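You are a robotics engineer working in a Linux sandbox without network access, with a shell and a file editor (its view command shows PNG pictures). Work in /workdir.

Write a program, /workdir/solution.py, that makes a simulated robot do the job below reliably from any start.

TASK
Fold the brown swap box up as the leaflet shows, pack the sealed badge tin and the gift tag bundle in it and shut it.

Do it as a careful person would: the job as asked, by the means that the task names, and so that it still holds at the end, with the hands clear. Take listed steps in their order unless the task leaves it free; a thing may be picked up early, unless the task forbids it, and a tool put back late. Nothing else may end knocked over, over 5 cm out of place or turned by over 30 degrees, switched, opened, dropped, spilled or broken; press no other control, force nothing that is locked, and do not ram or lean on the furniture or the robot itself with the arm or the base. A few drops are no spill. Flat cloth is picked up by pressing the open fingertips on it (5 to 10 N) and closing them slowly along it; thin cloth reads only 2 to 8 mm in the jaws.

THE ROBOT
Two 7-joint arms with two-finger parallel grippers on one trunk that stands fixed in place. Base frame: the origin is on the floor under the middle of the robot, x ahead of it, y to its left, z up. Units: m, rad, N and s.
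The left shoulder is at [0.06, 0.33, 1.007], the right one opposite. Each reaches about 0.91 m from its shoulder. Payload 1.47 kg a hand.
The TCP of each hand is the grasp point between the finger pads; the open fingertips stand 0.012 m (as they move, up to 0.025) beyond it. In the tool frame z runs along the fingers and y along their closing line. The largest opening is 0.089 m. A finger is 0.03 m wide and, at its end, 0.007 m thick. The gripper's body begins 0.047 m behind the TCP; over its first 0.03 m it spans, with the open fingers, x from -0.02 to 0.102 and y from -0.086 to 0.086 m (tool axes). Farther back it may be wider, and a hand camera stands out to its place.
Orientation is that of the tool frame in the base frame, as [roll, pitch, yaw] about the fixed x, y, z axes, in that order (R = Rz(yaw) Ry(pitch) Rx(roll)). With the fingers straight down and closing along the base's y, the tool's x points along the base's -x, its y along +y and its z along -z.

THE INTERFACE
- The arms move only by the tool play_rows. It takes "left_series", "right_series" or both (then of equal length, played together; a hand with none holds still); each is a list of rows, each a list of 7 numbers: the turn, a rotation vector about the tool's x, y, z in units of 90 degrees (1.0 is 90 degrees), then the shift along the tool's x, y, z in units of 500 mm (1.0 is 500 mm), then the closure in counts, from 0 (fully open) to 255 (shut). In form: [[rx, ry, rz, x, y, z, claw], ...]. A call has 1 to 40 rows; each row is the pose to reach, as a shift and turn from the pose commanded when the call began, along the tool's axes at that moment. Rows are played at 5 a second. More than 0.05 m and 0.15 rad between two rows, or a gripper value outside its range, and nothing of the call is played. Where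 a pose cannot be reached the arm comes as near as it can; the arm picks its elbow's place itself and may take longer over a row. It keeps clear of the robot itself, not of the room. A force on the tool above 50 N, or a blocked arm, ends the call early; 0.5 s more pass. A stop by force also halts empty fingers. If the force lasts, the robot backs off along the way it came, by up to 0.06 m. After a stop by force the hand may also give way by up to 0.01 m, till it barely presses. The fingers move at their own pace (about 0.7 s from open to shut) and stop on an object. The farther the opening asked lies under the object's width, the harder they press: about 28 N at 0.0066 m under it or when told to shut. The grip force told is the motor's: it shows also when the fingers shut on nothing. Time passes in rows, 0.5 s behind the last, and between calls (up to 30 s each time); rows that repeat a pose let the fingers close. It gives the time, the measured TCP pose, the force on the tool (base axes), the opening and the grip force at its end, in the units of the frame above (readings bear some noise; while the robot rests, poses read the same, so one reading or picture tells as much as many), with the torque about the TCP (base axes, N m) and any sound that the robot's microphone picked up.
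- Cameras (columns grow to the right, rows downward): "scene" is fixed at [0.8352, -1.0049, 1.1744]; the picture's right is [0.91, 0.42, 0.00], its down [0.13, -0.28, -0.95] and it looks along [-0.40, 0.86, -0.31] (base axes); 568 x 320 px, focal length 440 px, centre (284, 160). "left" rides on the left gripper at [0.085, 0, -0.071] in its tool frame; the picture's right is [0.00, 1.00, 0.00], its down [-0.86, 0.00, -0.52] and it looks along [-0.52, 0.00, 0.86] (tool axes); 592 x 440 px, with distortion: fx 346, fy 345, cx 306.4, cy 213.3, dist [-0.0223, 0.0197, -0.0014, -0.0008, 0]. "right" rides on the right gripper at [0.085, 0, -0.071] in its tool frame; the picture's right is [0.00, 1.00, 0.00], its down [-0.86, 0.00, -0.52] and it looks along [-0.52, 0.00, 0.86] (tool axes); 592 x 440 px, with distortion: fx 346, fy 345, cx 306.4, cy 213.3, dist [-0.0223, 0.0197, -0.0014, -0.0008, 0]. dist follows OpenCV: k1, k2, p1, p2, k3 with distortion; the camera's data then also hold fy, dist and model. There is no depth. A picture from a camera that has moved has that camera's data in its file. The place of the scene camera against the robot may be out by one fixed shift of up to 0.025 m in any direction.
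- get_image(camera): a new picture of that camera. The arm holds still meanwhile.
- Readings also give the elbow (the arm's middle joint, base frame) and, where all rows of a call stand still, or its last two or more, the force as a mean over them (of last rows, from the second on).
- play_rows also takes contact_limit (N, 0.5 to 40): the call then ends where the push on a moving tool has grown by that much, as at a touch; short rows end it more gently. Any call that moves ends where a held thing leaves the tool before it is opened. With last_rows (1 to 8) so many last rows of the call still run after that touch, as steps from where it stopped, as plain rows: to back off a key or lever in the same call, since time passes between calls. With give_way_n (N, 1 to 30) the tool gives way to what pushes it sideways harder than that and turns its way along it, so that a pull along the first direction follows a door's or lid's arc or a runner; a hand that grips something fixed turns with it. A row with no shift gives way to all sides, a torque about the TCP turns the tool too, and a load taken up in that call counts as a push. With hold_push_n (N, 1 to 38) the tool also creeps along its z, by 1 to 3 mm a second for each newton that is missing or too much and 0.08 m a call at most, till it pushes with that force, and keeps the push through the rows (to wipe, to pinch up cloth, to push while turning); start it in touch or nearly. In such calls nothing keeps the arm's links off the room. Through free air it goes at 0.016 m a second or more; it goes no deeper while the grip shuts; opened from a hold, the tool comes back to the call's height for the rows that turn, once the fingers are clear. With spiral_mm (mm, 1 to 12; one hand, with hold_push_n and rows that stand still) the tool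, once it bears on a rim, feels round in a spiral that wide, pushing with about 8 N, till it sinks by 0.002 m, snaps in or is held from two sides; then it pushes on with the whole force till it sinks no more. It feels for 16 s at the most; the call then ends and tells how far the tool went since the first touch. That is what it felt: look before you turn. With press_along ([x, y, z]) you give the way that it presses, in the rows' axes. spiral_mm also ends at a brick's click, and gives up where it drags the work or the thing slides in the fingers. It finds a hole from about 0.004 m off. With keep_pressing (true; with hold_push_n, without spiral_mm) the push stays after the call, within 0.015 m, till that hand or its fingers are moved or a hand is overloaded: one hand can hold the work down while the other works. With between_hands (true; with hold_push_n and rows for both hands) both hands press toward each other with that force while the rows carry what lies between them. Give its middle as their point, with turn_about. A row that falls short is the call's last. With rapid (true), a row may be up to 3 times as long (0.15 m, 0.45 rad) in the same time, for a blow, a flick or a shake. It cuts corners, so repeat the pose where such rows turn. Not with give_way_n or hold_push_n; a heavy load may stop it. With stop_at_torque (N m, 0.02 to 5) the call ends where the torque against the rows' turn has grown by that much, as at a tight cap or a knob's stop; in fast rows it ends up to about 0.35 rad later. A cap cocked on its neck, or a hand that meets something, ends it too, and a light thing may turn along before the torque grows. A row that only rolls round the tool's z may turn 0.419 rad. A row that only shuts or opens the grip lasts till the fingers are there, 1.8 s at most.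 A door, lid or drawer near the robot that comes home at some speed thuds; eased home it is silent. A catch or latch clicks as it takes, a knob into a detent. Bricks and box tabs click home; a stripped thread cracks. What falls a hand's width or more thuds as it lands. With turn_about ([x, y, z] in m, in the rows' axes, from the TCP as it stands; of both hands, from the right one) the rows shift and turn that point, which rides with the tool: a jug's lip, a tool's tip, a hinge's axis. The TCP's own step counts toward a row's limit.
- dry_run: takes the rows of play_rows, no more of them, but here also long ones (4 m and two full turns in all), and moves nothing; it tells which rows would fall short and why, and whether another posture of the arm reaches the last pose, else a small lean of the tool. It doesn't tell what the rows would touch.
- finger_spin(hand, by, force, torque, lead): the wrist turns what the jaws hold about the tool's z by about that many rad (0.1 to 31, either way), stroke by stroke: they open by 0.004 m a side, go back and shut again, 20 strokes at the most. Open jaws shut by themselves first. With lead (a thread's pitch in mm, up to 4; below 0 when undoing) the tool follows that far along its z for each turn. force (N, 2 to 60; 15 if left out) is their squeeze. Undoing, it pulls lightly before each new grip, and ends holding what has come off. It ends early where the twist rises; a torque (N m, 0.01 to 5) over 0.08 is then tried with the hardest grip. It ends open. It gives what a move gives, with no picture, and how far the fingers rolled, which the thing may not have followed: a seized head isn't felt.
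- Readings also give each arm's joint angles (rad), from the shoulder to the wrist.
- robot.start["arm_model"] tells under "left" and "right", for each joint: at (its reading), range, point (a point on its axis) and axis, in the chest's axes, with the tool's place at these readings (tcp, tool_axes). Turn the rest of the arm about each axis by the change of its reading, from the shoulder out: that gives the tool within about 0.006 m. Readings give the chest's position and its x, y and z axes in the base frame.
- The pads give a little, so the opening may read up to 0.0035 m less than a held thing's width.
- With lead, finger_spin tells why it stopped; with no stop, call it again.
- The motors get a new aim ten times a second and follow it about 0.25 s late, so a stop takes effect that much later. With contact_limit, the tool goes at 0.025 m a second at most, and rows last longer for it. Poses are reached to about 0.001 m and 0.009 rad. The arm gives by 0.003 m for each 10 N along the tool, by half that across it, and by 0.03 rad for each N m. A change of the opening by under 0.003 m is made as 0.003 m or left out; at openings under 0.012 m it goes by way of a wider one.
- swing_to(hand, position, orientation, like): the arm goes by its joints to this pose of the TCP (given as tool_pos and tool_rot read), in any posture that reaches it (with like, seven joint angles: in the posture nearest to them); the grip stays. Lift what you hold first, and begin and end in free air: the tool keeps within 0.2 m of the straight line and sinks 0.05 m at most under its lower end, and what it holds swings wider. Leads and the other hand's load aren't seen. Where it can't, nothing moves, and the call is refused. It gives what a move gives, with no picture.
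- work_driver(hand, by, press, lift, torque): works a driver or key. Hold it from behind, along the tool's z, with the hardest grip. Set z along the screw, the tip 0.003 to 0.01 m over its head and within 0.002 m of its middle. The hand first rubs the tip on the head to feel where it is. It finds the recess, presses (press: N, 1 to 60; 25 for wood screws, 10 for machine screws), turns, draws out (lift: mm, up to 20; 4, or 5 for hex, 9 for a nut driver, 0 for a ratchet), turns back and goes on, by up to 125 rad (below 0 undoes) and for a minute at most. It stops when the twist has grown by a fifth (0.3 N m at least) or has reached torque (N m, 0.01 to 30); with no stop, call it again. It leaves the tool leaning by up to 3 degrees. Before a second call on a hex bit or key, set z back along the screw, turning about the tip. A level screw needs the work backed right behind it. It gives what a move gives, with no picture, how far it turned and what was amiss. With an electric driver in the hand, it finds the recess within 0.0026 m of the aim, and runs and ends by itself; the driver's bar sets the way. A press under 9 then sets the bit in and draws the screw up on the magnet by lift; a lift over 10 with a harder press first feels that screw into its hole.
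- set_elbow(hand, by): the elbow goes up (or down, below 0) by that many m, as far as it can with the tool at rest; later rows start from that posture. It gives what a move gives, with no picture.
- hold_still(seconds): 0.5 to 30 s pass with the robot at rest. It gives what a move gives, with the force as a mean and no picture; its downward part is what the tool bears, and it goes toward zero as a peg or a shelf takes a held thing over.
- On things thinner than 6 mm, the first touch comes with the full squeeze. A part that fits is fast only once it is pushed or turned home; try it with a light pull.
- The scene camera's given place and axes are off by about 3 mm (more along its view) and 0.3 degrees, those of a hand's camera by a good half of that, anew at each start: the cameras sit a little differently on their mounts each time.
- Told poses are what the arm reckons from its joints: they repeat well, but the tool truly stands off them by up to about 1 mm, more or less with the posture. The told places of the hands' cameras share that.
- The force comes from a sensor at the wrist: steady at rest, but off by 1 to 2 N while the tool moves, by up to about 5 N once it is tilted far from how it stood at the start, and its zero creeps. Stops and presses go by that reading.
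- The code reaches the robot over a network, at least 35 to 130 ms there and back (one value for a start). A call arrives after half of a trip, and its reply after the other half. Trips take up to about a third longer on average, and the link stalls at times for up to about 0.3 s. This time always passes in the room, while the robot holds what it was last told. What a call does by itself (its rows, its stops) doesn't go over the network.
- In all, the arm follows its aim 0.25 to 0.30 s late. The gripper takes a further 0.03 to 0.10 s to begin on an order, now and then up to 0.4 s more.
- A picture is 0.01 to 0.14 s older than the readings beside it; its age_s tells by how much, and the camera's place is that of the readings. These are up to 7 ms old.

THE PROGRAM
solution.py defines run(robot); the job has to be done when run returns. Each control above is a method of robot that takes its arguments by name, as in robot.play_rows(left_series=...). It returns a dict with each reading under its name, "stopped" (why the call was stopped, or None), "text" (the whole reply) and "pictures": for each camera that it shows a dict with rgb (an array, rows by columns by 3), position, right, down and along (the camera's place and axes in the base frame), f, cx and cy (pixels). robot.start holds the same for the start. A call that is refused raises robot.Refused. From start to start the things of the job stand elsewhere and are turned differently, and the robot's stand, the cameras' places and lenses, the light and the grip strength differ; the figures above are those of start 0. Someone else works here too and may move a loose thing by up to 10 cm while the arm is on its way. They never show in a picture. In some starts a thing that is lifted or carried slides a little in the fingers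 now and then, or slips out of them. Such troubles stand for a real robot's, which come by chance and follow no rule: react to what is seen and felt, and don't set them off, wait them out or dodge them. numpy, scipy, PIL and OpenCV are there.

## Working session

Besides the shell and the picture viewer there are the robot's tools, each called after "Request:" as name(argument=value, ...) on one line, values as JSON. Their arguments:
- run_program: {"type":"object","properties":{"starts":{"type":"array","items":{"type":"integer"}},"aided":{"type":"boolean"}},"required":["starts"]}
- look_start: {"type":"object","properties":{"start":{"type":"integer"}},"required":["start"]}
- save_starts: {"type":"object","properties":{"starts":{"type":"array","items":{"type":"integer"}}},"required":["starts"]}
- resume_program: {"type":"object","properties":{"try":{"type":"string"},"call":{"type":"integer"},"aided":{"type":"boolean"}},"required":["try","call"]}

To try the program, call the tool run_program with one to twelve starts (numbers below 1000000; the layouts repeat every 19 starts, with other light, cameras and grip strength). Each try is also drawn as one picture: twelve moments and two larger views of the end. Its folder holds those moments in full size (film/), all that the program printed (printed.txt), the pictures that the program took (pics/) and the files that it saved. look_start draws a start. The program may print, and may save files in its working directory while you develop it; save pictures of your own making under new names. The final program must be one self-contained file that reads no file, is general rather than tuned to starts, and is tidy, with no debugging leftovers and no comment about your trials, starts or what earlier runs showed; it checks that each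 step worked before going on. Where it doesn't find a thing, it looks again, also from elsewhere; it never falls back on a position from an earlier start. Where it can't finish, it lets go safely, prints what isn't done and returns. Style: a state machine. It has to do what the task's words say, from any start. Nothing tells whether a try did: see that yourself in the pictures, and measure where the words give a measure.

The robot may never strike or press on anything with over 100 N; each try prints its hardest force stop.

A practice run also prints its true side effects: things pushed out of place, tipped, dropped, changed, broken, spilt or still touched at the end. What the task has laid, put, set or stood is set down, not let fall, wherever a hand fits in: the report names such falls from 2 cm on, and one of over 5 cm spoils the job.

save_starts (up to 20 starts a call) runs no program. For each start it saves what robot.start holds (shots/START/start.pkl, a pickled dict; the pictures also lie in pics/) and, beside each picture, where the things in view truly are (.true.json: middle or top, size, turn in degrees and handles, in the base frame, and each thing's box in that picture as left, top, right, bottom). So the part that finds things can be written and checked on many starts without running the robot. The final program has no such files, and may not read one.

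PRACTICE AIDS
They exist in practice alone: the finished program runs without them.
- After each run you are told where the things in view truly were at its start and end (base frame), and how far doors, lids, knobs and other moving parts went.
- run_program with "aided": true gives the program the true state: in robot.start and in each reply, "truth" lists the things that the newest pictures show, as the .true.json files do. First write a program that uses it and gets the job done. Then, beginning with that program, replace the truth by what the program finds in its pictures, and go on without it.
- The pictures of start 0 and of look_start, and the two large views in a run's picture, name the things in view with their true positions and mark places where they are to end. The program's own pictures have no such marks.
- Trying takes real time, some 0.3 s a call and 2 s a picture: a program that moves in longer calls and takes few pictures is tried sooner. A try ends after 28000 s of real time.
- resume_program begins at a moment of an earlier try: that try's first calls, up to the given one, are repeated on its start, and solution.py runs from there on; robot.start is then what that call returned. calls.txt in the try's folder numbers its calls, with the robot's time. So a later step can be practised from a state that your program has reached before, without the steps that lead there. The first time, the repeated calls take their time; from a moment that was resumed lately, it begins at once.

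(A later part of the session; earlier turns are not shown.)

```bash
cd /workdir/dev/src; cat p5*.py; cat p6*.py
```

```text
# ---------------------------------------------------------------- choosing how and where to work

PLACE = ("x", "y", "yaw")
MOVE_COST = 4
ARMS_APART = 0.035
BASE = Box(z=0.0)


class Way:
    """One way for one hand to do a piece of work, as named legs of poses.

    A plan is a Way, a list of plans of which one is to be chosen, or a tuple of plans that are all needed.
    """

    partner = None

    def __init__(self, hand, legs, bias=0.0, **facts):
        self.hand, self.legs, self.bias = hand, legs, bias
        self.__dict__.update(facts)
        poses = [pose for leg in legs.values() for pose in leg]
        keys = [poses[i] for i in np.unique(np.linspace(0, len(poses) - 1, 14).round().astype(int))]
        self.p, self.R, self.width = (np.array(values) for values in zip(*keys))

    def balls(self, origins, axes, keys=slice(None)):
        return balls(self.hand, origins[:, None] + self.p[keys] @ np.swapaxes(axes, 1, 2), axes[:, None] @ self.R[keys],
                     self.width[keys])


def beside(partner, plan):
    """The plan, done while the other hand stays at the end of its way."""
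    if not isinstance(plan, Way):
        return type(plan)(beside(partner, part) for part in plan)
    way = copy.copy(plan)
    way.partner = partner
    return way


def held(holds, *work):
    return [(hold, *beside(hold, work)) for hold in holds]


def excess(value, limit, scale):
    return (np.maximum(value - limit, 0) / scale) ** 2


class Planner:
    """Rates plans by how hard they are on the arm and how near they come to anything. Below 5 is at ease."""

    def __init__(self, room):
        self.room = room

    def strains(self, way, origins, axes, obstacles):
        """What speaks against a way in each of many frames. obstacles are balls, as rows of x, y, z, radius."""
        centres, joints, wrist = way.balls(origins, axes)
        span = norm(wrist - SHOULDER[way.hand])
        rolls = np.abs(np.unwrap(joints[..., 4::2], period=360, axis=1))
        terms = {"reach": excess(span, 0.62, 0.01) + excess(span, 0.643, 0.001) + excess(joints[..., 3], 165, 5),
                 "wrist": excess(-joints[..., 5], -22, 7) + excess(joints[..., 5], 160, 7),
                 "roll": excess(rolls, 155, 7) + excess(rolls, 172, 2),
                 "table": excess(BALL_RADII + TABLE_Z - centres[..., 2], -0.008, 0.004)[..., FINGER_BALLS:],
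                 "trunk": excess(BALL_RADII + 0.2 - centres[..., 0], 0, 0.01) * (centres[..., 2] < 0.9)}
        if way.partner:
            gap = arms_gap(centres, way.partner.balls(origins, axes, slice(-1, None))[0])
            terms["arms"] = excess(-gap, -ARMS_APART, 0.005)
        if self.room:
            terms["room"] = excess(np.minimum(BALL_RADII - self.room.clearance(centres), 0.03), -0.015, 0.007)
        if len(obstacles):
            gap = (norm(centres[..., None, :] - obstacles[:, :3]) - obstacles[:, 3]).min(-1) - BALL_RADII
            terms["obstacles"] = excess(-gap, -0.01, 0.005)
        return {name: term.reshape(len(origins), -1).max(1) for name, term in terms.items()}

    def cost(self, plan, origins, axes, obstacles=()):
        if isinstance(plan, Way):
            return plan.bias + sum(self.strains(plan, origins, axes, obstacles).values())
        costs = [self.cost(part, origins, axes, obstacles) for part in plan]
        return np.min(costs, 0) if isinstance(plan, list) else np.sum(costs, 0)

    def choose(self, plan, frame, obstacles=()):
        """The cost of a plan in one frame, and the plan with its choices made."""
        if isinstance(plan, Way):
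            return self.cost(plan, frame.origin[None], frame.axes[None], obstacles)[0], plan
        parts = [self.choose(part, frame, obstacles) for part in plan]
        if isinstance(plan, list):
            return min(parts, key=lambda part: part[0])
        return sum(part[0] for part in parts), tuple(part[1] for part in parts)

    def standing_cost(self, box, origins, axes, support):
        """The cost of the box itself standing in each frame, with these points of it over the table."""
        def placed(points):
            return origins[:, None] + points / 1000 @ np.swapaxes(axes, 1, 2)

        return (excess(-self.room.clearance(placed(self.outline(box))).min(1), -0.022, 0.006)
                + excess(-self.room.on_table(placed(support)).min(1), -0.015, 0.005))

    def place(self, box, plans, support, things, heading, shunned):
        """A better place for the box, for the first of these plans and if it can for the rest; None if it may stay."""
        grid = np.mgrid[0.3:0.72:0.015, -0.5:0.25:0.015, heading - 56:heading + 57:7].reshape(3, -1).T
        places = np.vstack([[box["x"], box["y"], box["yaw"]], grid])
        origins, axes = np.c_[places[:, :2], np.full(len(places), box["z"])], turn(Z, places[:, 2])

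        def distance(other_box):
            return 15 * norm(origins - other_box.origin) + np.abs(wrap(places[:, 2] - other_box["yaw"])) / 25

        total = self.standing_cost(box, origins, axes, support) + sum(20 * (distance(b) < 0.6) for b in shunned)
        stay = total[0] + excess(abs(wrap(box["yaw"] - heading)), 60, 4) + self.choose(plans[0], box)[0]
        if stay < MOVE_COST:
            return None
        total += distance(box)
        alive = 1 + np.argsort(total[1:])[:2500]
        total[alive] += self.cost(plans[0], origins[alive], axes[alive])
        now = total - distance(box)
        alive = alive[now[alive] < stay - MOVE_COST / 2]
        if not len(alive):
            return None
        alive = alive[np.argsort(total[alive])[:400]]
        for k, plan in enumerate(plans[1:6]):
            total[alive] += 0.4 * 0.85 ** k * np.minimum(self.cost(plan, origins[alive], axes[alive]), 10)
        outline = self.outline(box)
        start = min(self.room.clearance(box.to_base(outline)).min(), 0.012)
        for i in alive:
            swept = np.vstack([b.to_base(outline) for b in between(box, box.but(dict(zip(PLACE, places[i]))))])
            total[i] += excess(-self.room.clearance(swept).min(), -start, 0.004)
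            total[i] += sum(1.5 * (thing.gap(swept) < 0.03) for thing in things)
        return box.but(dict(zip(PLACE, places[alive[np.argmin(total[alive])]])))

    @staticmethod
    def outline(box):
        points = np.vstack(box.folded(EDGE_POINTS))[::7]
        return np.c_[points[:, :2], np.maximum(points[:, 2], 20)]


def between(a, b, count=8):
    """The box on its way from one place to another."""
    change = {"x": b["x"] - a["x"], "y": b["y"] - a["y"], "yaw": wrap(b["yaw"] - a["yaw"])}
    return [a.but({k: a[k] + t * change[k] for k in PLACE}) for t in np.linspace(0, 1, count + 1)]


# ---------------------------------------------------------------- the folding moves, in the box frame

SIDES = (-1, 1)
FRONT, BACK = -1, 1
HALF, WALL, RIM_Y, RIM_Z, LID_LENGTH = 76.5, 43.1, -73, 46.5, 143


def flank(hinge, outward, camera):
    """Poses in the upright plane across a crease: q is (outward, up) from the crease; pad -1 is the outer one."""
    def at(q, tilt, width=0, pad=0):
        return hand_at(hinge + outward * q[0] + Z * q[1], lean(outward, tilt), -outward, camera, width, pad)
    return at


def card_point(start, angle, along):
    """The point on a panel's outer face, in the plane across its crease."""
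    return start + along * polar(angle) + THICK / 2 * polar(angle - 90)


CREASE = np.array([0, THICK / 2])


def rim_end(front, rim):
    return CREASE + WALL * polar(front) + 6.9 * polar(front + rim)


def hold_plan(hand, end, y=35, tilt=42):
    """Pin the floor down with shut fingers, leaning away toward one end."""
    return [Way(hand, {name: [hand_at((0, end * y, z), lean(end * Y, tilt), Y, s * X)]
                       for name, z in (("over", 12), ("down", -2))}) for s in SIDES]


def edge_legs(at, length):
    """Set the outer pad down beside a panel's edge, to lift the edge by friction."""
    return {name: [at(q, 4.5, 60, -1)] for name, q in
            (("beside", (length + 8, 8)), ("touch", (length + 8, -5)), ("lifted", length * polar(50)))}


def side_way(hand, s, end, ramp):
    """Lift a side's edge, then get a finger under it and sweep it well past upright."""
    at, length = flank(s * HALF * X + end * 15 * Y, s * X, end * Y), 43.5

    def under(angle):
        tilt, overlap = np.interp(angle, [45, 90], [ramp, 3]), np.interp(angle, [12, 30, 60], [5, 7, 9])
        q = (card_point(CREASE, angle, length) - overlap * polar(90 - tilt) if angle + tilt < 90
             else card_point(CREASE, angle, length - overlap))
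        return at((q[0], max(q[1], 3 + 6 * sind(tilt))), tilt, 60, -1)

    return Way(hand, {**edge_legs(at, length),
                      "enter": [shifted(under(12), s * 8 * X + up * Z) for up in (20, 0)] + [under(12)],
                      "sweep": [under(a) for a in (*np.linspace(17, 138, 24), 148, 158, 158)],
                      "return": [under(a) for a in range(135, 60, -10)] + [shifted(under(65), s * 5 * X + 30 * Z)]},
               bias=(25 - ramp) / 10, outward=s * X, length=length)


def side_plan(hands, box, s):
    return [held(hold_plan(hands[-end], -end), [side_way(hands[end], s, end, ramp) for ramp in (25, 15)])
            for end in (FRONT, BACK)]


def ear_way(hand, s, end, side, first, top, fingers, bias):
    """Sweep an ear inward with shut fingers, from the angle first to the angle top."""
    up, inward = s * X * cosd(side) + Z * sind(side), Z * cosd(side) - s * X * sind(side)
    root = np.array([s * HALF, end * 73.2, THICK / 2]) + 34 * up
    radius = 32 if end == FRONT else 29
    R = hand_at(root, fingers, X, end * Y).R

    def at(angle):
        away = unit((end * Y * sind(angle) - inward * cosd(angle)) * [1, 1, 0])
        offset = THICK / 2 + 16 * abs(away @ R[:, 0]) + 12.5 * abs(away @ R[:, 1])
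        touch = root + radius * (end * Y * cosd(angle) + inward * sind(angle))
        return hand_at(touch + away * offset + fingers * 14, fingers, X, end * Y)

    return Way(hand, {"enter": [shifted(at(first), 40 * Z), at(first)],
                      "sweep": [at(a) for a in (*np.arange(first + 7, top, 7), top, top, 140, 120, 100, 80, 65)],
                      "leave": [shifted(at(65), 50 * Z)]}, bias)


def ear_plan(hand, box, s, end, first, top):
    side = box[sided("side", s)] if box[sided("side", s)] > 45 else 68
    leans = [(-Z, 0), (lean(end * Y, 12), 1), (lean(X, 10), 1), (lean(-X, 10), 1)]
    return [ear_way(hand, s, end, side, first, top, fingers, bias) for fingers, bias in leans]


def ears_plan(hands, box, end):
    top = 153 if end == FRONT else 158
    return held(hold_plan(hands[-end], -end, 25, 36), *(ear_plan(hands[end], box, s, end, -20, top) for s in SIDES))


def front_way(hand, camera):
    """Lift the inner wall's edge, take hold of it and swing the front wall up by it."""
    at = flank(-HALF * Y, -Y, camera)

    def grip(front, roll, width=0):
        start = rim_end(front, np.interp(roll, [0, 60, 150], [0, 10, 12]))
        q = card_point(start, front + roll, 19)
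        return at(q, 90 - front - roll, max(width, 3), -1)._replace(width=width)

    opened = grip(50, 30)._replace(width=50)
    return Way(hand, {**edge_legs(flank(-121 * Y, -Y, camera), 45),
                      "enter": [at(q, tilt, 30, -1) for q, tilt in
                                (((100, 26), 30), ((100, 6), 30), ((80, 6), 30), ((72, 12), 28))] + [grip(5, 58, 30)],
                      "grip": [grip(5, 58, w) for w in (20, 10, 0)],
                      "swing": [grip(a, np.interp(a, [5, 45, 92], [58, 50, 15])) for a in np.linspace(10, 92, 9)]
                      + [grip(80, 20), grip(65, 25), grip(50, 30)],
                      "leave": [opened, backed(opened, 50)]}, outward=-Y, length=45)


def front_plan(hands, box):
    return held(hold_plan(hands[BACK], BACK, 30, 35), [front_way(hands[FRONT], s * X) for s in SIDES])


def upright_way(hand, box):
    """Press both back ears down by their tips, first one and then the other, which holds the sides upright."""
    def ear(s, side, above=0):
        return np.array([s * (HALF + 34 * cosd(side) - 41 * sind(side) - 3), 0,
                         THICK / 2 + 34 * sind(side) + 41 * cosd(side) + above])

    def at(left, right, y):
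        closing, width = unit(right - left), min(norm(right - left), OPEN)
        return hand_at(right - closing * width / 2 + y * Y, across(lean(Y, 8), closing), closing, Y, width)

    left, right = (np.clip(box[sided("side", s)], 60, 76) for s in SIDES)
    return Way(hand, {"over": [at(ear(-1, left, 18), ear(1, right, 9), 84)],
                      "down": [at(ear(-1, left, 11), ear(1, right), 84), at(ear(-1, left, 6), ear(1, 83), 81),
                               at(ear(-1, left), ear(1, 83), 81), at(ear(-1, 78), ear(1, 86), 77),
                               at(ear(-1, 91), ear(1, 91), 73)]})


def rim_way(hand, camera):
    """Push the front wall upright and bend its rim over the ears."""
    plane = flank(-HALF * Y, -Y, camera)

    def at(front, rim, angle, tilt, beyond=0):
        q = card_point(rim_end(front, rim), angle, 9)
        return plane(q - 6 * polar(180 - tilt) + beyond * polar(270 - tilt), tilt)

    return Way(hand, {
        "enter": [backed(at(20, 0, 45, 52), 55), at(20, 0, 45, 52)],
        "raise": [at(*a) for a in ((45, 0, 75, 50), (60, 0, 92, 48), (75, 2, 110, 45), (90, 4, 128, 40))],
        "bend": [at(*a) for a in ((92, 8, 150, 30, 1), (92, 20, 155, 25, 3), (92, 40, 160, 20, 4),
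                                  (92, 60, 170, 10, 4), (92, 80, 180, 0, 4), *[(92, 90, 180, 0, 6)] * 3)],
        "leave": [at(*a) for a in ((90, 50, 160, 20, -2), (80, 40, 140, 30, -4), (60, 35, 120, 35, -6),
                                   (40, 35, 100, 40, -15))]})


def roll_way(hand, s, camera):
    """Roll the inner wall over with the inner finger, until the two walls lie between the pads."""
    plane = flank(-HALF * Y + s * 48 * X, -Y, camera)

    def at(front, angle):
        q = card_point(rim_end(front, np.interp(angle - front, [40, 70, 90, 130], [24, 45, 55, 62])), angle, 27)
        if angle < 165:
            return plane(q - 6 * np.clip((135 - angle) / 15, 0, 1) * polar(135), 45, 42, 1)
        gap = np.array([2, np.interp(angle, [175, 220], [31, 29])]) - q
        return plane(q, np.degrees(np.arctan2(-gap[1], gap[0])), norm(gap), 1)

    return Way(hand, {
        "enter": [shifted(at(35, 80), 40 * Z), at(35, 80)],
        "roll": [at(*a) for a in ((55, 105), (72, 125), (88, 145), (91, 160), (91, 175), (91, 190), (91, 205), (91, 220))],
        "pinch": [plane((1.5, z), 0, width, -1) for width, z in ((20, 25), (13.5, 22), (10.2, 21))]})


def tab_way(hand, s, rearward):
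    """Press the rim down beside the other hand, so that the tabs enter their slots."""
    toward, tilt = s * X * cosd(rearward) + Y * sind(rearward), 30 + rearward / 7

    def at(y, z):
        return hand_at([s * 54, y, z + 6 * sind(tilt)] - 5 * toward, lean(toward, tilt), toward, Y)

    return Way(hand, {"over": [at(30, 95), at(RIM_Y, 75), at(RIM_Y, 54)], "down": [at(RIM_Y, 44)]})


def seat_plan(hand):
    return [Way(hand, {"over": [hand_at((0, RIM_Y, 56), -Z, X, end * Y)],
                       "down": [hand_at((0, RIM_Y, 42), -Z, X, end * Y)]}) for end in (FRONT, BACK)]


def lock_plan(hands, box):
    upright = upright_way(hands[BACK], box)
    rolls = [(s, roll_way(hands[FRONT], s, camera * X)) for s in SIDES for camera in SIDES]
    return (upright, beside(upright, [rim_way(hands[FRONT], s * X) for s in SIDES]),
            [(beside(upright, roll), beside(roll, [tab_way(hands[BACK], -s, a) for a in (0, 35, 60)])) for s, roll in rolls],
            seat_plan(hands[FRONT]))


def grip_ways(hand, foot, outward, angle, thick):
    """Take hold of a standing wall from above."""
    up = outward * cosd(angle) + Z * sind(angle)
    ways = []
    for s in SIDES:
        poses = [hand_at(foot + up * high, -up, outward, s * np.cross(Z, outward), width)
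                 for high, width in ((62, 56), (16, 56), (14, thick))]
        ways.append(Way(hand, {"enter": poses[:2], "grip": poses[2:]}, thick=thick))
    return ways


def wall_grip_plan(hand):
    return grip_ways(hand, RIM_Y * Y, -Y, 90, 9)


def slide_ways(box, goal):
    """Slide the box by any wall that stands. The leg 'slide' is in the base frame."""
    grips = []
    for hand in HANDS:
        for s in SIDES:
            side = box[sided("side", s)]
            for angle in (side, 88) if side > 50 else ():
                grips += grip_ways(hand, s * HALF * X + Z * THICK / 2, s * X, angle, 3)
        if box["inner"] > 80:
            grips += wall_grip_plan(hand)
    return [Way(grip.hand, {"slide": [in_base(b, grip.legs["grip"][0]._replace(width=0)) for b in between(box, goal)]},
                grip=grip) for grip in grips]


def lid_frame(back, lid=0):
    """The middle of the lid's hinge, the direction along the lid, and its inward normal."""
    return (np.r_[0, CREASE + WALL * polar(back)] + HALF * Y, np.r_[0, polar(back + lid)],
            np.r_[0, polar(back + lid + 90)])


def back_way(hand, s, rearward):
    """With the box tipped forward, get a finger under a wing's root and swing the back wall up."""
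    def at(x, back, behind):
        _, along, inward = lid_frame(back)
        return hand_at([s * x, HALF, THICK / 2] + along * 82 - inward * behind, lean(toward, 47), np.cross(Z, toward), Z)

    toward = s * X * cosd(rearward) + Y * sind(rearward)
    return Way(hand, {"enter": [at(135, 18, 9), at(90, 18, 12)],
                      "take": [at(90, a, 14) for a in (19, 21, 23, 25)],
                      "swing": [at(90, a, np.interp(a, [30, 90], [15, 8])) for a in (*range(30, 96, 5), 95, 95)],
                      "leave": [at(90, a, 16) for a in (85, 70, 55, 40, 32)] + [at(140, 32, 16)]},
               bias=rearward / 10)


def back_plan(hands, box):
    """The back ears are first pressed flat: while they stand out over the crease they jam the back wall."""
    return held(wall_grip_plan(hands[FRONT]), [back_way(hands[BACK], s, a) for s in SIDES for a in (0, 20, 35)],
                *(ear_plan(hands[BACK], box, s, BACK, 50, 177) for s in SIDES))


def lid_at_rest(box):
    return (box["back"], box["lid"]) if box["back"] > 15 else (38, 2)


def twist_way(hand, s, rest, camera):
    """Grip a wing along its crease and twist it past upright."""
    def at(back, angle, width=0, u=108, tool=None):
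        hinge, along, inward = lid_frame(back)
        _, axis, normal = lid_frame(back if tool is None else tool)
        tip = hinge + s * 72 * X + along * u + 30 * (s * X * cosd(angle) + inward * sind(angle))
        return hand_at(tip, -axis, normal * cosd(angle) - s * X * sind(angle),
                       camera * (s * X * cosd(angle) + normal * sind(angle)), width)

    return Way(hand, {"enter": [at(rest, 0, 80, 170, 60), at(rest, 0, 80, 108, 60)],
                      "grip": [at(55, 0, 40, 108, 63), at(68, 0, 12), at(68, 0)],
                      "twist": [at(68, a) for a in (*np.linspace(10, 118, 11), 118, 90, 75, 60)] + [at(55, 58), at(rest, 58)],
                      "leave": [at(rest, 58, 30), at(rest, 58, 30, 200)]})


def squeeze_way(hand, s, rest, camera):
    """Pinch a wing flat onto the lid between the fingertips' corners."""
    def at(back, lid, behind, angle, gap=0, out=0):
        hinge, along, inward = lid_frame(back, lid)
        root = hinge + s * 72 * X + along * 100
        rear = root - s * X * behind - inward * THICK / 2
        q = card_point(np.zeros(2), angle, 28) + gap * polar(angle - 90)
        fore = root + s * X * q[0] + inward * q[1]
        closing = unit(fore - rear)
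        fingers = unit(across(-along * cosd(20) - s * X * sind(20), closing))
        aside = s * np.cross(fingers, closing)
        aside *= np.sign(aside @ (s * X))
        return hand_at((rear + fore) / 2 + 16 * aside - fingers * out, fingers, closing, camera * aside, norm(fore - rear))

    low = rest[0] - 8, rest[1] - 4
    return Way(hand, {
        "enter": [at(*low, 12, 55, 14, 75), at(*low, 12, 55, 14), at(48, 10, 12, 55, 14)],
        "fold": [at(48, 10, *a) for a in ((14, 58), (20, 75), (27, 95), (28, 115), (28, 135), (28, 155), (28, 170))],
        "grip": [at(48, 10, 28, 179)._replace(width=0)],
        "leave": [at(48, 10, 28, a, 2) for a in (165, 140, 115, 90)]
        + [at(48, 10, 28, 80, 8), at(*low, 28, 80, 10), at(*low, 28, 80, 10, 80)]})


def wing_plan(hands, box, s):
    back, lid = lid_at_rest(box)
    return held(wall_grip_plan(hands[FRONT]), [twist_way(hands[BACK], s, back + 0.7 * lid, c) for c in SIDES],
                [squeeze_way(hands[BACK], s, (back, lid), c) for c in SIDES])


def flap_way(hand, rest, camera):
    """Grip the flap and bend it only so far that it stays springy: its spring is what holds the lid shut."""
    def at(t, angle, width=0, out=0):
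        hinge, along, inward = lid_frame(*(np.array(rest) * (1 - t) + np.array([25, 0]) * t))
        flap = along * cosd(angle) + inward * sind(angle)
        return hand_at(hinge + along * LID_LENGTH + flap * (15 + out), -flap, np.cross(X, flap), camera, width)

    return Way(hand, {"enter": [at(0, 0, 80, 50), at(0, 0, 80)], "grip": [at(0, 0)],
                      "twist": [at(t, 100 * t) for t in np.linspace(0.1, 1, 10)]
                      + [at(t, 50 + 50 * t) for t in np.linspace(1, 0, 6)],
                      "leave": [at(0, 50, 30), at(0, 50, 30, 40)]})


def flap_plan(hands, box):
    return held(wall_grip_plan(hands[FRONT]), [flap_way(hands[BACK], lid_at_rest(box), s * X) for s in SIDES])


def rim_hold_plan(hand):
    """Steady the box by its rim, leaning clear of the closing lid."""
    fingers = lean(-Y, 45)
    tip = np.array([0, RIM_Y, RIM_Z]) + 6 * np.cross(X, fingers)
    return [Way(hand, {name: [hand_at(tip + Z * up, fingers, Y, s * X)] for name, up in (("over", 8), ("down", -5))})
            for s in SIDES]


def lid_way(hand, rest, camera):
    """Bring the lid over with shut fingers from behind."""
    def at(back, lid, u, tilt, gap=0):
        hinge, along, inward = lid_frame(back, lid)
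        fingers = lean(Y, tilt)
        closing = np.cross(fingers, X)
        corner = 6 * closing * np.clip(closing @ inward / 0.25, -1, 1)
        return hand_at(hinge + along * u - inward * (THICK / 2 + gap) - corner, fingers, closing, camera)

    back, lid = rest
    return Way(hand, {
        "enter": [at(back - 12, lid, 135, 58, 14)],
        "raise": [at(*a) for a in ((back - 12, lid, 135, 58), (back, lid + 1, 128, 55), (55, 14, 120, 55),
                                   (74, 16, 105, 55), (85, 20, 80, 55), (90, 30, 55, 52))],
        "lower": [at(90, a, 50, tilt) for a, tilt in ((45, 48), (58, 44), (68, 40), (68, 40))],
        "tuck": [at(90, a, 50, 38) for a in (73, 77, 81, 85, 85)],
        "shut": [at(90, a, 50, 35) for a in (90, 93, 96, 96)],
        "leave": [at(90, 90, 50, 35, gap) for gap in (8, 60)]})


def blade_way(hand):
    """Push the flap back behind the front wall with the side of the shut fingers."""
    fingers = lean(-Y, 10)

    def at(y, z):
        return hand_at(np.array([0, y, z]) - 16 * np.cross(X, fingers), fingers, X, -Y)

    return Way(hand, {"enter": [at(-110, 62)],
                      "push": [at(*a) for a in ((-88, 61), (-80, 57), (-72, 55), (-67, 54), (-63, 54), (-63, 54))],
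                      "leave": [at(-100, 60)]})


def shut_plan(hands, box):
    blade = blade_way(hands[FRONT])
    lids = [lid_way(hands[BACK], lid_at_rest(box), s * X) for s in SIDES]
    return seat_plan(hands[FRONT]), rim_hold_plan(hands[FRONT]), beside(blade, lids), blade


def drag_ways(hand, box, goal):
    """Slide the flat blank along under the shut fingers. These poses are in the base frame."""
    spots = [(0, y) for y in range(-150, 251, 50)] + [(x, y) for x in (-100, 100) for y in (-90, 0, 90)]
    stages = between(box, goal)
    ways = []
    for spot, tilt, roll in itertools.product(spots, (0, 18, 32), (0, -70, 70)):
        toward = unit(stages[4].to_box(SHOULDER[hand]) * [1, 1, 0] - [*spot, 0])
        camera = turn(Z, roll) @ -toward
        pose = hand_at([*spot, THICK + 15 * sind(tilt)], lean(toward, tilt), np.cross(Z, camera), camera)
        ways.append(Way(hand, {"slide": [in_base(b, pose) for b in stages]}, tilt / 12 + abs(roll) / 70, spot=np.array(spot)))
    return ways


def view_ways(hand, target, azimuth, down, distance=380, tilt=26):
    """Poses that look at a point from about this direction, with about this direction downward in the picture."""
    ways = []
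    for aside, flatter, roll in itertools.product((0, -20, 20, -45, 45), (0, -13), range(0, 360, 30)):
        toward = np.r_[polar(azimuth + aside), 0]
        eye = target + distance * (toward * sind(tilt + flatter) + Z * cosd(tilt + flatter))
        lower = turn(Z, roll) @ down
        ways.append(Way(hand, {"view": [camera_at(eye, target, lower)]},
                        (aside / 25) ** 2 + abs(flatter) / 10 + 2 * sind(roll) ** 2 + 1.5 * (1 - lower @ toward)))
    return ways


def park_ways(hand):
    side = np.sign(SHOULDER[hand][1])
    return [Way(hand, {"park": [hand_at((x, side * y, 1040), -Z, Y, X, OPEN)]}, bias)
            for x, y, bias in ((270, 560, 0), (200, 620, 1), (330, 450, 2))]


# ---------------------------------------------------------------- carrying the tin and the tags

SLOTS = {"tags": (28, 0, 0), "tin": (-31, 2, 90)}


def grasp_way(hand, kind, tilt):
    """Take a thing across its width, in its own frame. The hand leans so that both pads stay level."""
    tip = Y * 8 * sind(tilt) + Z * (5 + 15 * abs(sind(tilt)))
    pose = hand_at(tip, lean(-Y, tilt), X, Y, KINDS[kind].width)
    wide = pose._replace(width=OPEN - 4)
    return Way(hand, {"over": [shifted(wide, 75 * Z)], "down": [wide]}, abs(tilt) / 15, grasp=pose, tilt=tilt)


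def slots(kind, box, s):
    x, y, yaw = SLOTS[kind]
    return [Thing(kind, box.to_base([s * x, y, THICK]), box["yaw"] + yaw + half) for half in (0, 180)]


def box_balls(box):
    cloud = box.cloud()[::3]
    cloud = cloud[cloud[:, 2] > TABLE_Z + 0.008]
    return np.c_[cloud, np.zeros(len(cloud))]


def carry_ways(way, start, goal, box, room):
    """Paths from one place to another that keep the thing level and just clear of what it passes."""
    cloud, ways = box.cloud(), []
    t = np.linspace(0, 1, 13)[:, None]
    middle, aside = (start.origin + goal.origin) / 2, np.cross(Z, unit(goal.origin - start.origin))
    twist = wrap(goal.yaw - start.yaw)
    for bulge, spin in itertools.product(np.arange(-0.6, 0.61, 0.1), (twist, twist - 360 * np.sign(twist))):
        path = (1 - t) ** 2 * start.origin + 2 * t * (1 - t) * (middle + aside * bulge) + t ** 2 * goal.origin
        under = np.where(norm((path[:, None] - cloud)[..., :2]) < 0.08, cloud[:, 2], 0).max(1)
        path[:, 2] = ndimage.maximum_filter1d(np.maximum(under + 0.012, TABLE_Z + 0.028), 3)
        poses = [in_base(Thing(start.kind, p, start.yaw + spin * k), way.grasp) for p, k in zip(path, t[:, 0])]
        bias = ((path[:, 2].max() - TABLE_Z) / 0.04 + abs(bulge) / 0.15 + abs(spin) / 180
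                + excess(-room.clearance(path[2:-2]).min(), -0.06, 0.008) + excess(-room.on_table(path).min(), -0.02, 0.01))
        ways.append(Way(way.hand, {"carry": poses}, bias, heights=path[:, 2]))
    return ways
```

```bash
cd /workdir/dev/src; cat p7*.py
```

```text
# ---------------------------------------------------------------- seeing and moving at the table

POSE_SLACK = {"x": 0.012, "y": 0.012, "yaw": 4}


class Bench:
    """What is known of the table, and the moves that all steps share."""

    def __init__(self, robot):
        self.rig, self.eyes, self.planner = Rig(robot), Eyes(), Planner(None)
        self.box = None
        self.things = {}
        self.fixed = {"rim"}
        self.busy, self.parked = set(), set()

    def obstacles(self, hand):
        """The other arm, at its work or parked, as balls."""
        pose = self.rig.pose(other(hand)) if other(hand) in self.busy else park_ways(other(hand))[0].legs["park"][0]
        return arm_balls(other(hand), [pose])[0] + [0, 0, 0, ARMS_APART]

    def choose(self, plan, frame, obstacles=(), limit=60):
        cost, chosen = self.planner.choose(plan, frame, obstacles)
        if cost > limit:
            raise Trouble("there is no room for this move")
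        return chosen

    def raised(self, hand, pose):
        """The pose drawn up clear of the box, and a little toward its shoulder to spare its reach."""
        top = self.box.cloud(CORNERS)[:, 2].max() + 0.06 if self.box else 0
        rise = max(0, top - pose.p[2], TABLE_Z + 0.14 - pose.p[2])
        return pose._replace(p=pose.p + rise * (Z + 0.25 * unit(across(SHOULDER[hand] - pose.p, Z))))

    def fly(self, hand, pose):
        """Go through free air to above a pose."""
        self.park(other(hand))
        self.swing(hand, self.raised(hand, pose))
        self.parked.discard(hand)

    def swing(self, hand, pose):
        aim = self.rig.aim[hand]
        clear = self.raised(hand, aim)
        if clear.p[2] > aim.p[2] + 0.005:
            self.rig.go(hand, shifted(aim, min(60, (clear.p[2] - aim.p[2]) * 1000) * Z), clear)
        try:
            self.rig.swing(hand, pose)
        except OutOfReach:
            self.rig.swing(hand, halfway(hand, self.rig.aim[hand], pose))
            self.rig.swing(hand, pose)
        if abs(self.rig.aim[hand].width - pose.width) > 3:
            self.rig.grip(hand, pose.width)

    def park(self, hand):
        if hand not in self.parked | self.busy:
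            self.swing(hand, self.choose(park_ways(hand), BASE, self.obstacles(hand), np.inf).legs["park"][0])
            self.parked.add(hand)

    def picture(self, hand, target, aside=0, **options):
        """Look at a point from the side of the hand's shoulder."""
        toward = SHOULDER[hand] - target
        azimuth = np.degrees(np.arctan2(toward[1], toward[0])) + aside
        ways = view_ways(hand, target * 1000, azimuth, self.box.axes[:, 0], **options)
        for _ in range(4):
            way = self.choose(ways, BASE, self.obstacles(hand), np.inf)
            with contextlib.suppress(OutOfReach):
                self.fly(hand, way.legs["view"][0])
                return self.rig.view(hand)
            ways = [w for w in ways if norm(w.p[0] - way.p[0]) > 0.05]
        raise Trouble(f"the {hand} hand finds no place to look from")

    def middle(self):
        cloud = self.box.cloud(CORNERS)
        return (cloud.min(0) + cloud.max(0)) / 2 * [0.6, 0.6, 1] + self.box.origin * [0.4, 0.4, 0]

    def measure(self, views, creases, guesses=()):
        """Find the box anew, and the angles of the creases named, each among the angles given for it.

        guesses are other sets of angles that the box may have instead of the expected ones.
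        """
        for reach, twist in ((0.024, 6), (0.13, 40)):
            fits = []
            for box in (self.box, *map(self.box.but, guesses)):
                box = self.eyes.search(views, box, reach, box["yaw"] + np.arange(-twist, twist + 1, 2))
                for name, angles in creases.items():
                    box = self.eyes.scan(views, box, name, angles)
                bent = [n for n in HINGES if (n in creases or box[n] > 8) and n not in self.fixed]
                fits.append(self.eyes.fit(views, box, {**POSE_SLACK, **dict.fromkeys(bent, 6)}))
            box, match, _ = max(fits, key=lambda fit: fit[1])
            if match > 0.65:
                self.box = box
                return
        raise Trouble("the box does not look as it should")

    def glance(self, hand, creases=None, play=20):
        """Look again while the other hand holds the box, which may have shifted under it by play mm."""
        before = self.box
        self.measure([self.picture(hand, self.middle())], creases or {})
        if norm(before.to_box(self.box.origin)) > play or abs(wrap(self.box["yaw"] - before["yaw"])) > play / 2:
            raise Trouble("the box has shifted under the hand that holds it")

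    def expect(self, angles):
        self.box = self.box.but(angles)

    def leg(self, way, name):
        return [in_base(self.box, pose) for pose in way.legs[name]]

    def follow(self, way, name, step=30, **options):
        return self.rig.go(way.hand, *self.leg(way, name), step=step, **options)

    def approach(self, way, name, step=30):
        """Come down to a leg from free air, after seeing that the box is still there."""
        first, *rest = self.leg(way, name)
        self.fly(way.hand, first)
        if not self.busy and self.eyes.agreement(self.rig.view(way.hand), self.box) < 0.6:
            raise Trouble("the box is not where it was")
        self.rig.go(way.hand, first)
        self.rig.go(way.hand, *rest, step=step)

    def hold(self, way, force):
        """Press the box down and keep it so."""
        self.approach(way, "over")
        self.follow(way, "down", 2, contact_limit=3)
        self.busy.add(way.hand)
        self.rig.press(way.hand, force, 10, keep_pressing=True)

    def let_up(self, hand):
        self.rig.unload(hand, 40 * Z)
        self.busy.discard(hand)

    def pinch(self, hand, least, most):
        width = self.rig.grip(hand, 0)
        if not least <= width <= most:
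            raise Trouble(f"the fingers shut to {width:.1f} mm, so they missed the card")

    def grip_wall(self, way):
        self.approach(way, "enter")
        self.busy.add(way.hand)
        self.follow(way, "grip")
        self.pinch(way.hand, way.thick - 2.2, way.thick + 4)

    def release_wall(self, hand):
        self.rig.grip(hand, 35)
        self.let_up(hand)

    def lift_edge(self, way, top, force=18):
        """Push on a flat panel's edge toward its crease, and raise it by friction; a raised edge gives way at once."""
        rig, hand, outward = self.rig, way.hand, self.box.axes @ way.outward

        def radial(a):
            return outward * cosd(a) + Z * sind(a)

        self.approach(way, "beside")
        zero = rig.force(hand)
        self.follow(way, "touch", 2, contact_limit=5)
        rig.press(hand, 4, 3)
        rig.go(hand, shifted(rig.aim[hand], -6 * outward))
        rig.press(hand, force, 4, unit(-outward - 0.1 * Z))
        rig.press(hand, force, 6, -outward)
        low, angle = rig.aim[hand].p[2], 0
        for goal in (22, 38, top):
            load = rig.force(hand) - zero
            if load @ radial(angle) < force / 2:
                break
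            slack = 0.4 * across(load, outward) if angle == 0 else 0.6 * across(across(load, outward), Z)
            path = [shifted(rig.aim[hand], way.length * (radial(a) - radial(angle)) + slack)
                    for a in np.linspace(angle, goal, 5)]
            rig.push(hand, force, -radial((angle + goal) / 2), path, step=2)
            angle = np.degrees(np.arcsin(np.clip((rig.aim[hand].p[2] - low) * 1000 / way.length, -1, 1)))
        rig.unload(hand, outward * (way.length * (1 - cosd(angle)) + 22) + 8 * Z)
        if 0 < angle < top - 10:
            raise Trouble("the finger slid off the card's edge")

    def withdraw(self, hand):
        """Let go of whatever the hand is at, and draw back along the fingers or else as the arm can."""
        rig = self.rig
        rig.sync(hand)
        self.busy.discard(hand)
        if 1.5 < rig.pose(hand).width < 65:
            rig.grip(hand, rig.pose(hand).width + 22)
        if self.raised(hand, rig.aim[hand]).p[2] > rig.aim[hand].p[2] + 0.01:
            homeward = unit(across(SHOULDER[hand] - rig.aim[hand].p, Z))
            for by in (10 * Z - 45 * rig.aim[hand].R[:, 2], 50 * Z, 30 * Z + 50 * homeward):
                with contextlib.suppress(OutOfReach):
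                    rig.unload(hand, by)
                    return


# ---------------------------------------------------------------- the folding steps

def span(low, high, step=6):
    return np.arange(low, high + 1, step)


def fold_side(bench, plan, s):
    (hold, way), name = plan, sided("side", s)
    bench.hold(hold, 36)
    bench.glance(way.hand)
    if bench.box[name] < 14:
        bench.lift_edge(way, 52)
        bench.expect({name: 23})
        bench.glance(way.hand)
    bench.approach(way, "enter", 10)
    bench.follow(way, "sweep")
    bench.expect({name: 68})
    bench.follow(way, "return")
    bench.let_up(hold.hand)


def sweep_ear(bench, way, result):
    bench.approach(way, "enter")
    bench.follow(way, "sweep")
    bench.expect(result)
    bench.follow(way, "leave")


def fold_ears(bench, plan, end):
    hold, *ways = plan
    bench.hold(hold, 12)
    bench.glance(ways[0].hand)
    for s, way in zip(SIDES, ways):
        name = sided("front ear" if end == FRONT else "back ear", s)
        if bench.box[name] < 60:
            sweep_ear(bench, way, {name: 75})
    bench.let_up(hold.hand)


def lift_front(bench, plan):
    hold, way = plan
    bench.hold(hold, 36)
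    bench.glance(way.hand)
    if bench.box["inner"] + bench.box["rim"] + bench.box["front"] < 18:
        bench.lift_edge(way, 58)
        bench.expect({"inner": 22, "rim": 2})
        bench.glance(way.hand)
    bench.approach(way, "enter", 8)
    bench.follow(way, "grip")
    bench.pinch(way.hand, 0.8, 6)
    bench.follow(way, "swing")
    bench.expect({"front": 44, "rim": 3, "inner": 30})
    bench.follow(way, "leave")
    bench.let_up(hold.hand)


LOCKED = {"front": 90, "rim": 86, "inner": 94, "side-": 88, "side+": 88, "front ear-": 90, "front ear+": 90}


def lock_front(bench, plan):
    upright, rim, (roll, tab), _ = plan
    rig, front, back = bench.rig, roll.hand, upright.hand
    bench.approach(upright, "over")
    bench.busy.add(back)
    bench.follow(upright, "down", 4)
    rig.press(back, 10, keep_pressing=True)
    if abs(rig.aim[back].p[2] - bench.leg(upright, "down")[-1].p[2]) > 0.007:
        raise Trouble("the fingers slipped off the back ears")
    bench.expect({"side-": 92, "side+": 92, "back ear-": 90, "back ear+": 90})
    bench.glance(front, play=10)
    bench.approach(rim, "enter")
    bench.follow(rim, "raise", 5)
    bench.follow(rim, "bend", 2)
    bench.follow(rim, "leave")
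    bench.expect({"rim": 24})
    bench.glance(front, {"front": span(8, 80), "inner": span(10, 90)}, play=12)
    if bench.box["front"] < 25:
        raise Trouble("the front wall did not come up")
    bench.approach(roll, "enter")
    bench.follow(roll, "roll", 5)
    bench.busy.add(front)
    bench.follow(roll, "pinch", 5)
    bench.expect({**LOCKED, "back ear-": 78, "back ear+": 78})
    rig.unload(back, 40 * Z)
    bench.follow(tab, "over")
    bench.follow(tab, "down", 3)
    rig.press(back, 20, keep_pressing=True)
    bench.pinch(front, 6.5, 13)
    rig.grip(front, 30)
    bench.let_up(back)
    bench.let_up(front)


def seat_front(bench, way):
    bench.hold(way, 26)
    bench.let_up(way.hand)
    bench.fixed.update(LOCKED)


def raise_back(bench, plan):
    grip, way, *ears = plan
    rig, front = bench.rig, grip.hand
    bench.grip_wall(grip)
    bench.glance(way.hand)
    for s, ear in zip(SIDES, ears):
        sweep_ear(bench, ear, {sided("back ear", s): 92})
    level, pivot = rig.aim[front], bench.box.to_base([0, -78, 0])

    def tipped(angle):
        R = turn(bench.box.axes[:, 0], angle)
        return Pose(pivot + R @ (level.p - pivot), R @ level.R, 0)

    rig.go(front, *map(tipped, (4, 8, 12)))
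    bench.approach(way, "enter")
    rig.play({front: [tipped(a) for a in (8, 4, 0, 0)], way.hand: bench.leg(way, "take")})
    bench.follow(way, "swing")
    bench.expect({"back": 38, "lid": 2})
    bench.follow(way, "leave")
    bench.park(way.hand)
    bench.release_wall(front)


def fold_wing(bench, plan, s):
    (grip, twist, squeeze), name = plan, sided("wing", s)
    hand = twist.hand
    bench.grip_wall(grip)
    if bench.box[name] < 40:
        bench.glance(hand)
        bench.approach(twist, "enter")
        bench.follow(twist, "grip")
        bench.pinch(hand, 0.8, 6)
        bench.follow(twist, "twist")
        bench.expect({name: 58})
        bench.follow(twist, "leave")
    bench.glance(hand)
    bench.approach(squeeze, "enter")
    bench.follow(squeeze, "fold", 5)
    bench.follow(squeeze, "grip")
    bench.pinch(hand, 2, 12)
    bench.expect({name: 92})
    bench.follow(squeeze, "leave")
    bench.park(hand)
    bench.release_wall(grip.hand)


def fold_flap(bench, plan):
    grip, way = plan
    bench.grip_wall(grip)
    bench.glance(way.hand)
    bench.approach(way, "enter")
    bench.follow(way, "grip")
    bench.pinch(way.hand, 0.8, 6)
    bench.follow(way, "twist")
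    bench.expect({"flap": 48})
    bench.follow(way, "leave")
    bench.park(way.hand)
    bench.release_wall(grip.hand)


SHUT = {"back": 88, "lid": 92, "flap": 84, "back ear-": 90, "back ear+": 90}


def shut_lid(bench, plan):
    seat, hold, lid, blade = plan
    rig, front = bench.rig, hold.hand
    seat_front(bench, seat)
    bench.hold(hold, 10)
    bench.glance(lid.hand)
    bench.approach(lid, "enter")
    bench.busy.add(lid.hand)
    bench.follow(lid, "raise")
    bench.follow(lid, "lower", 5)
    rig.unload(front, bench.box.axes @ [0, -5, 20])
    rig.go(front, shifted(rig.aim[front], bench.box.axes @ [0, -50, 0]))
    bench.follow(blade, "enter")
    bench.follow(blade, "push", 4)
    bench.follow(lid, "tuck", 3)
    bench.follow(blade, "leave")
    bench.follow(lid, "shut", 3)
    bench.expect(SHUT)
    bench.follow(lid, "leave", 8)
    bench.busy.clear()
```

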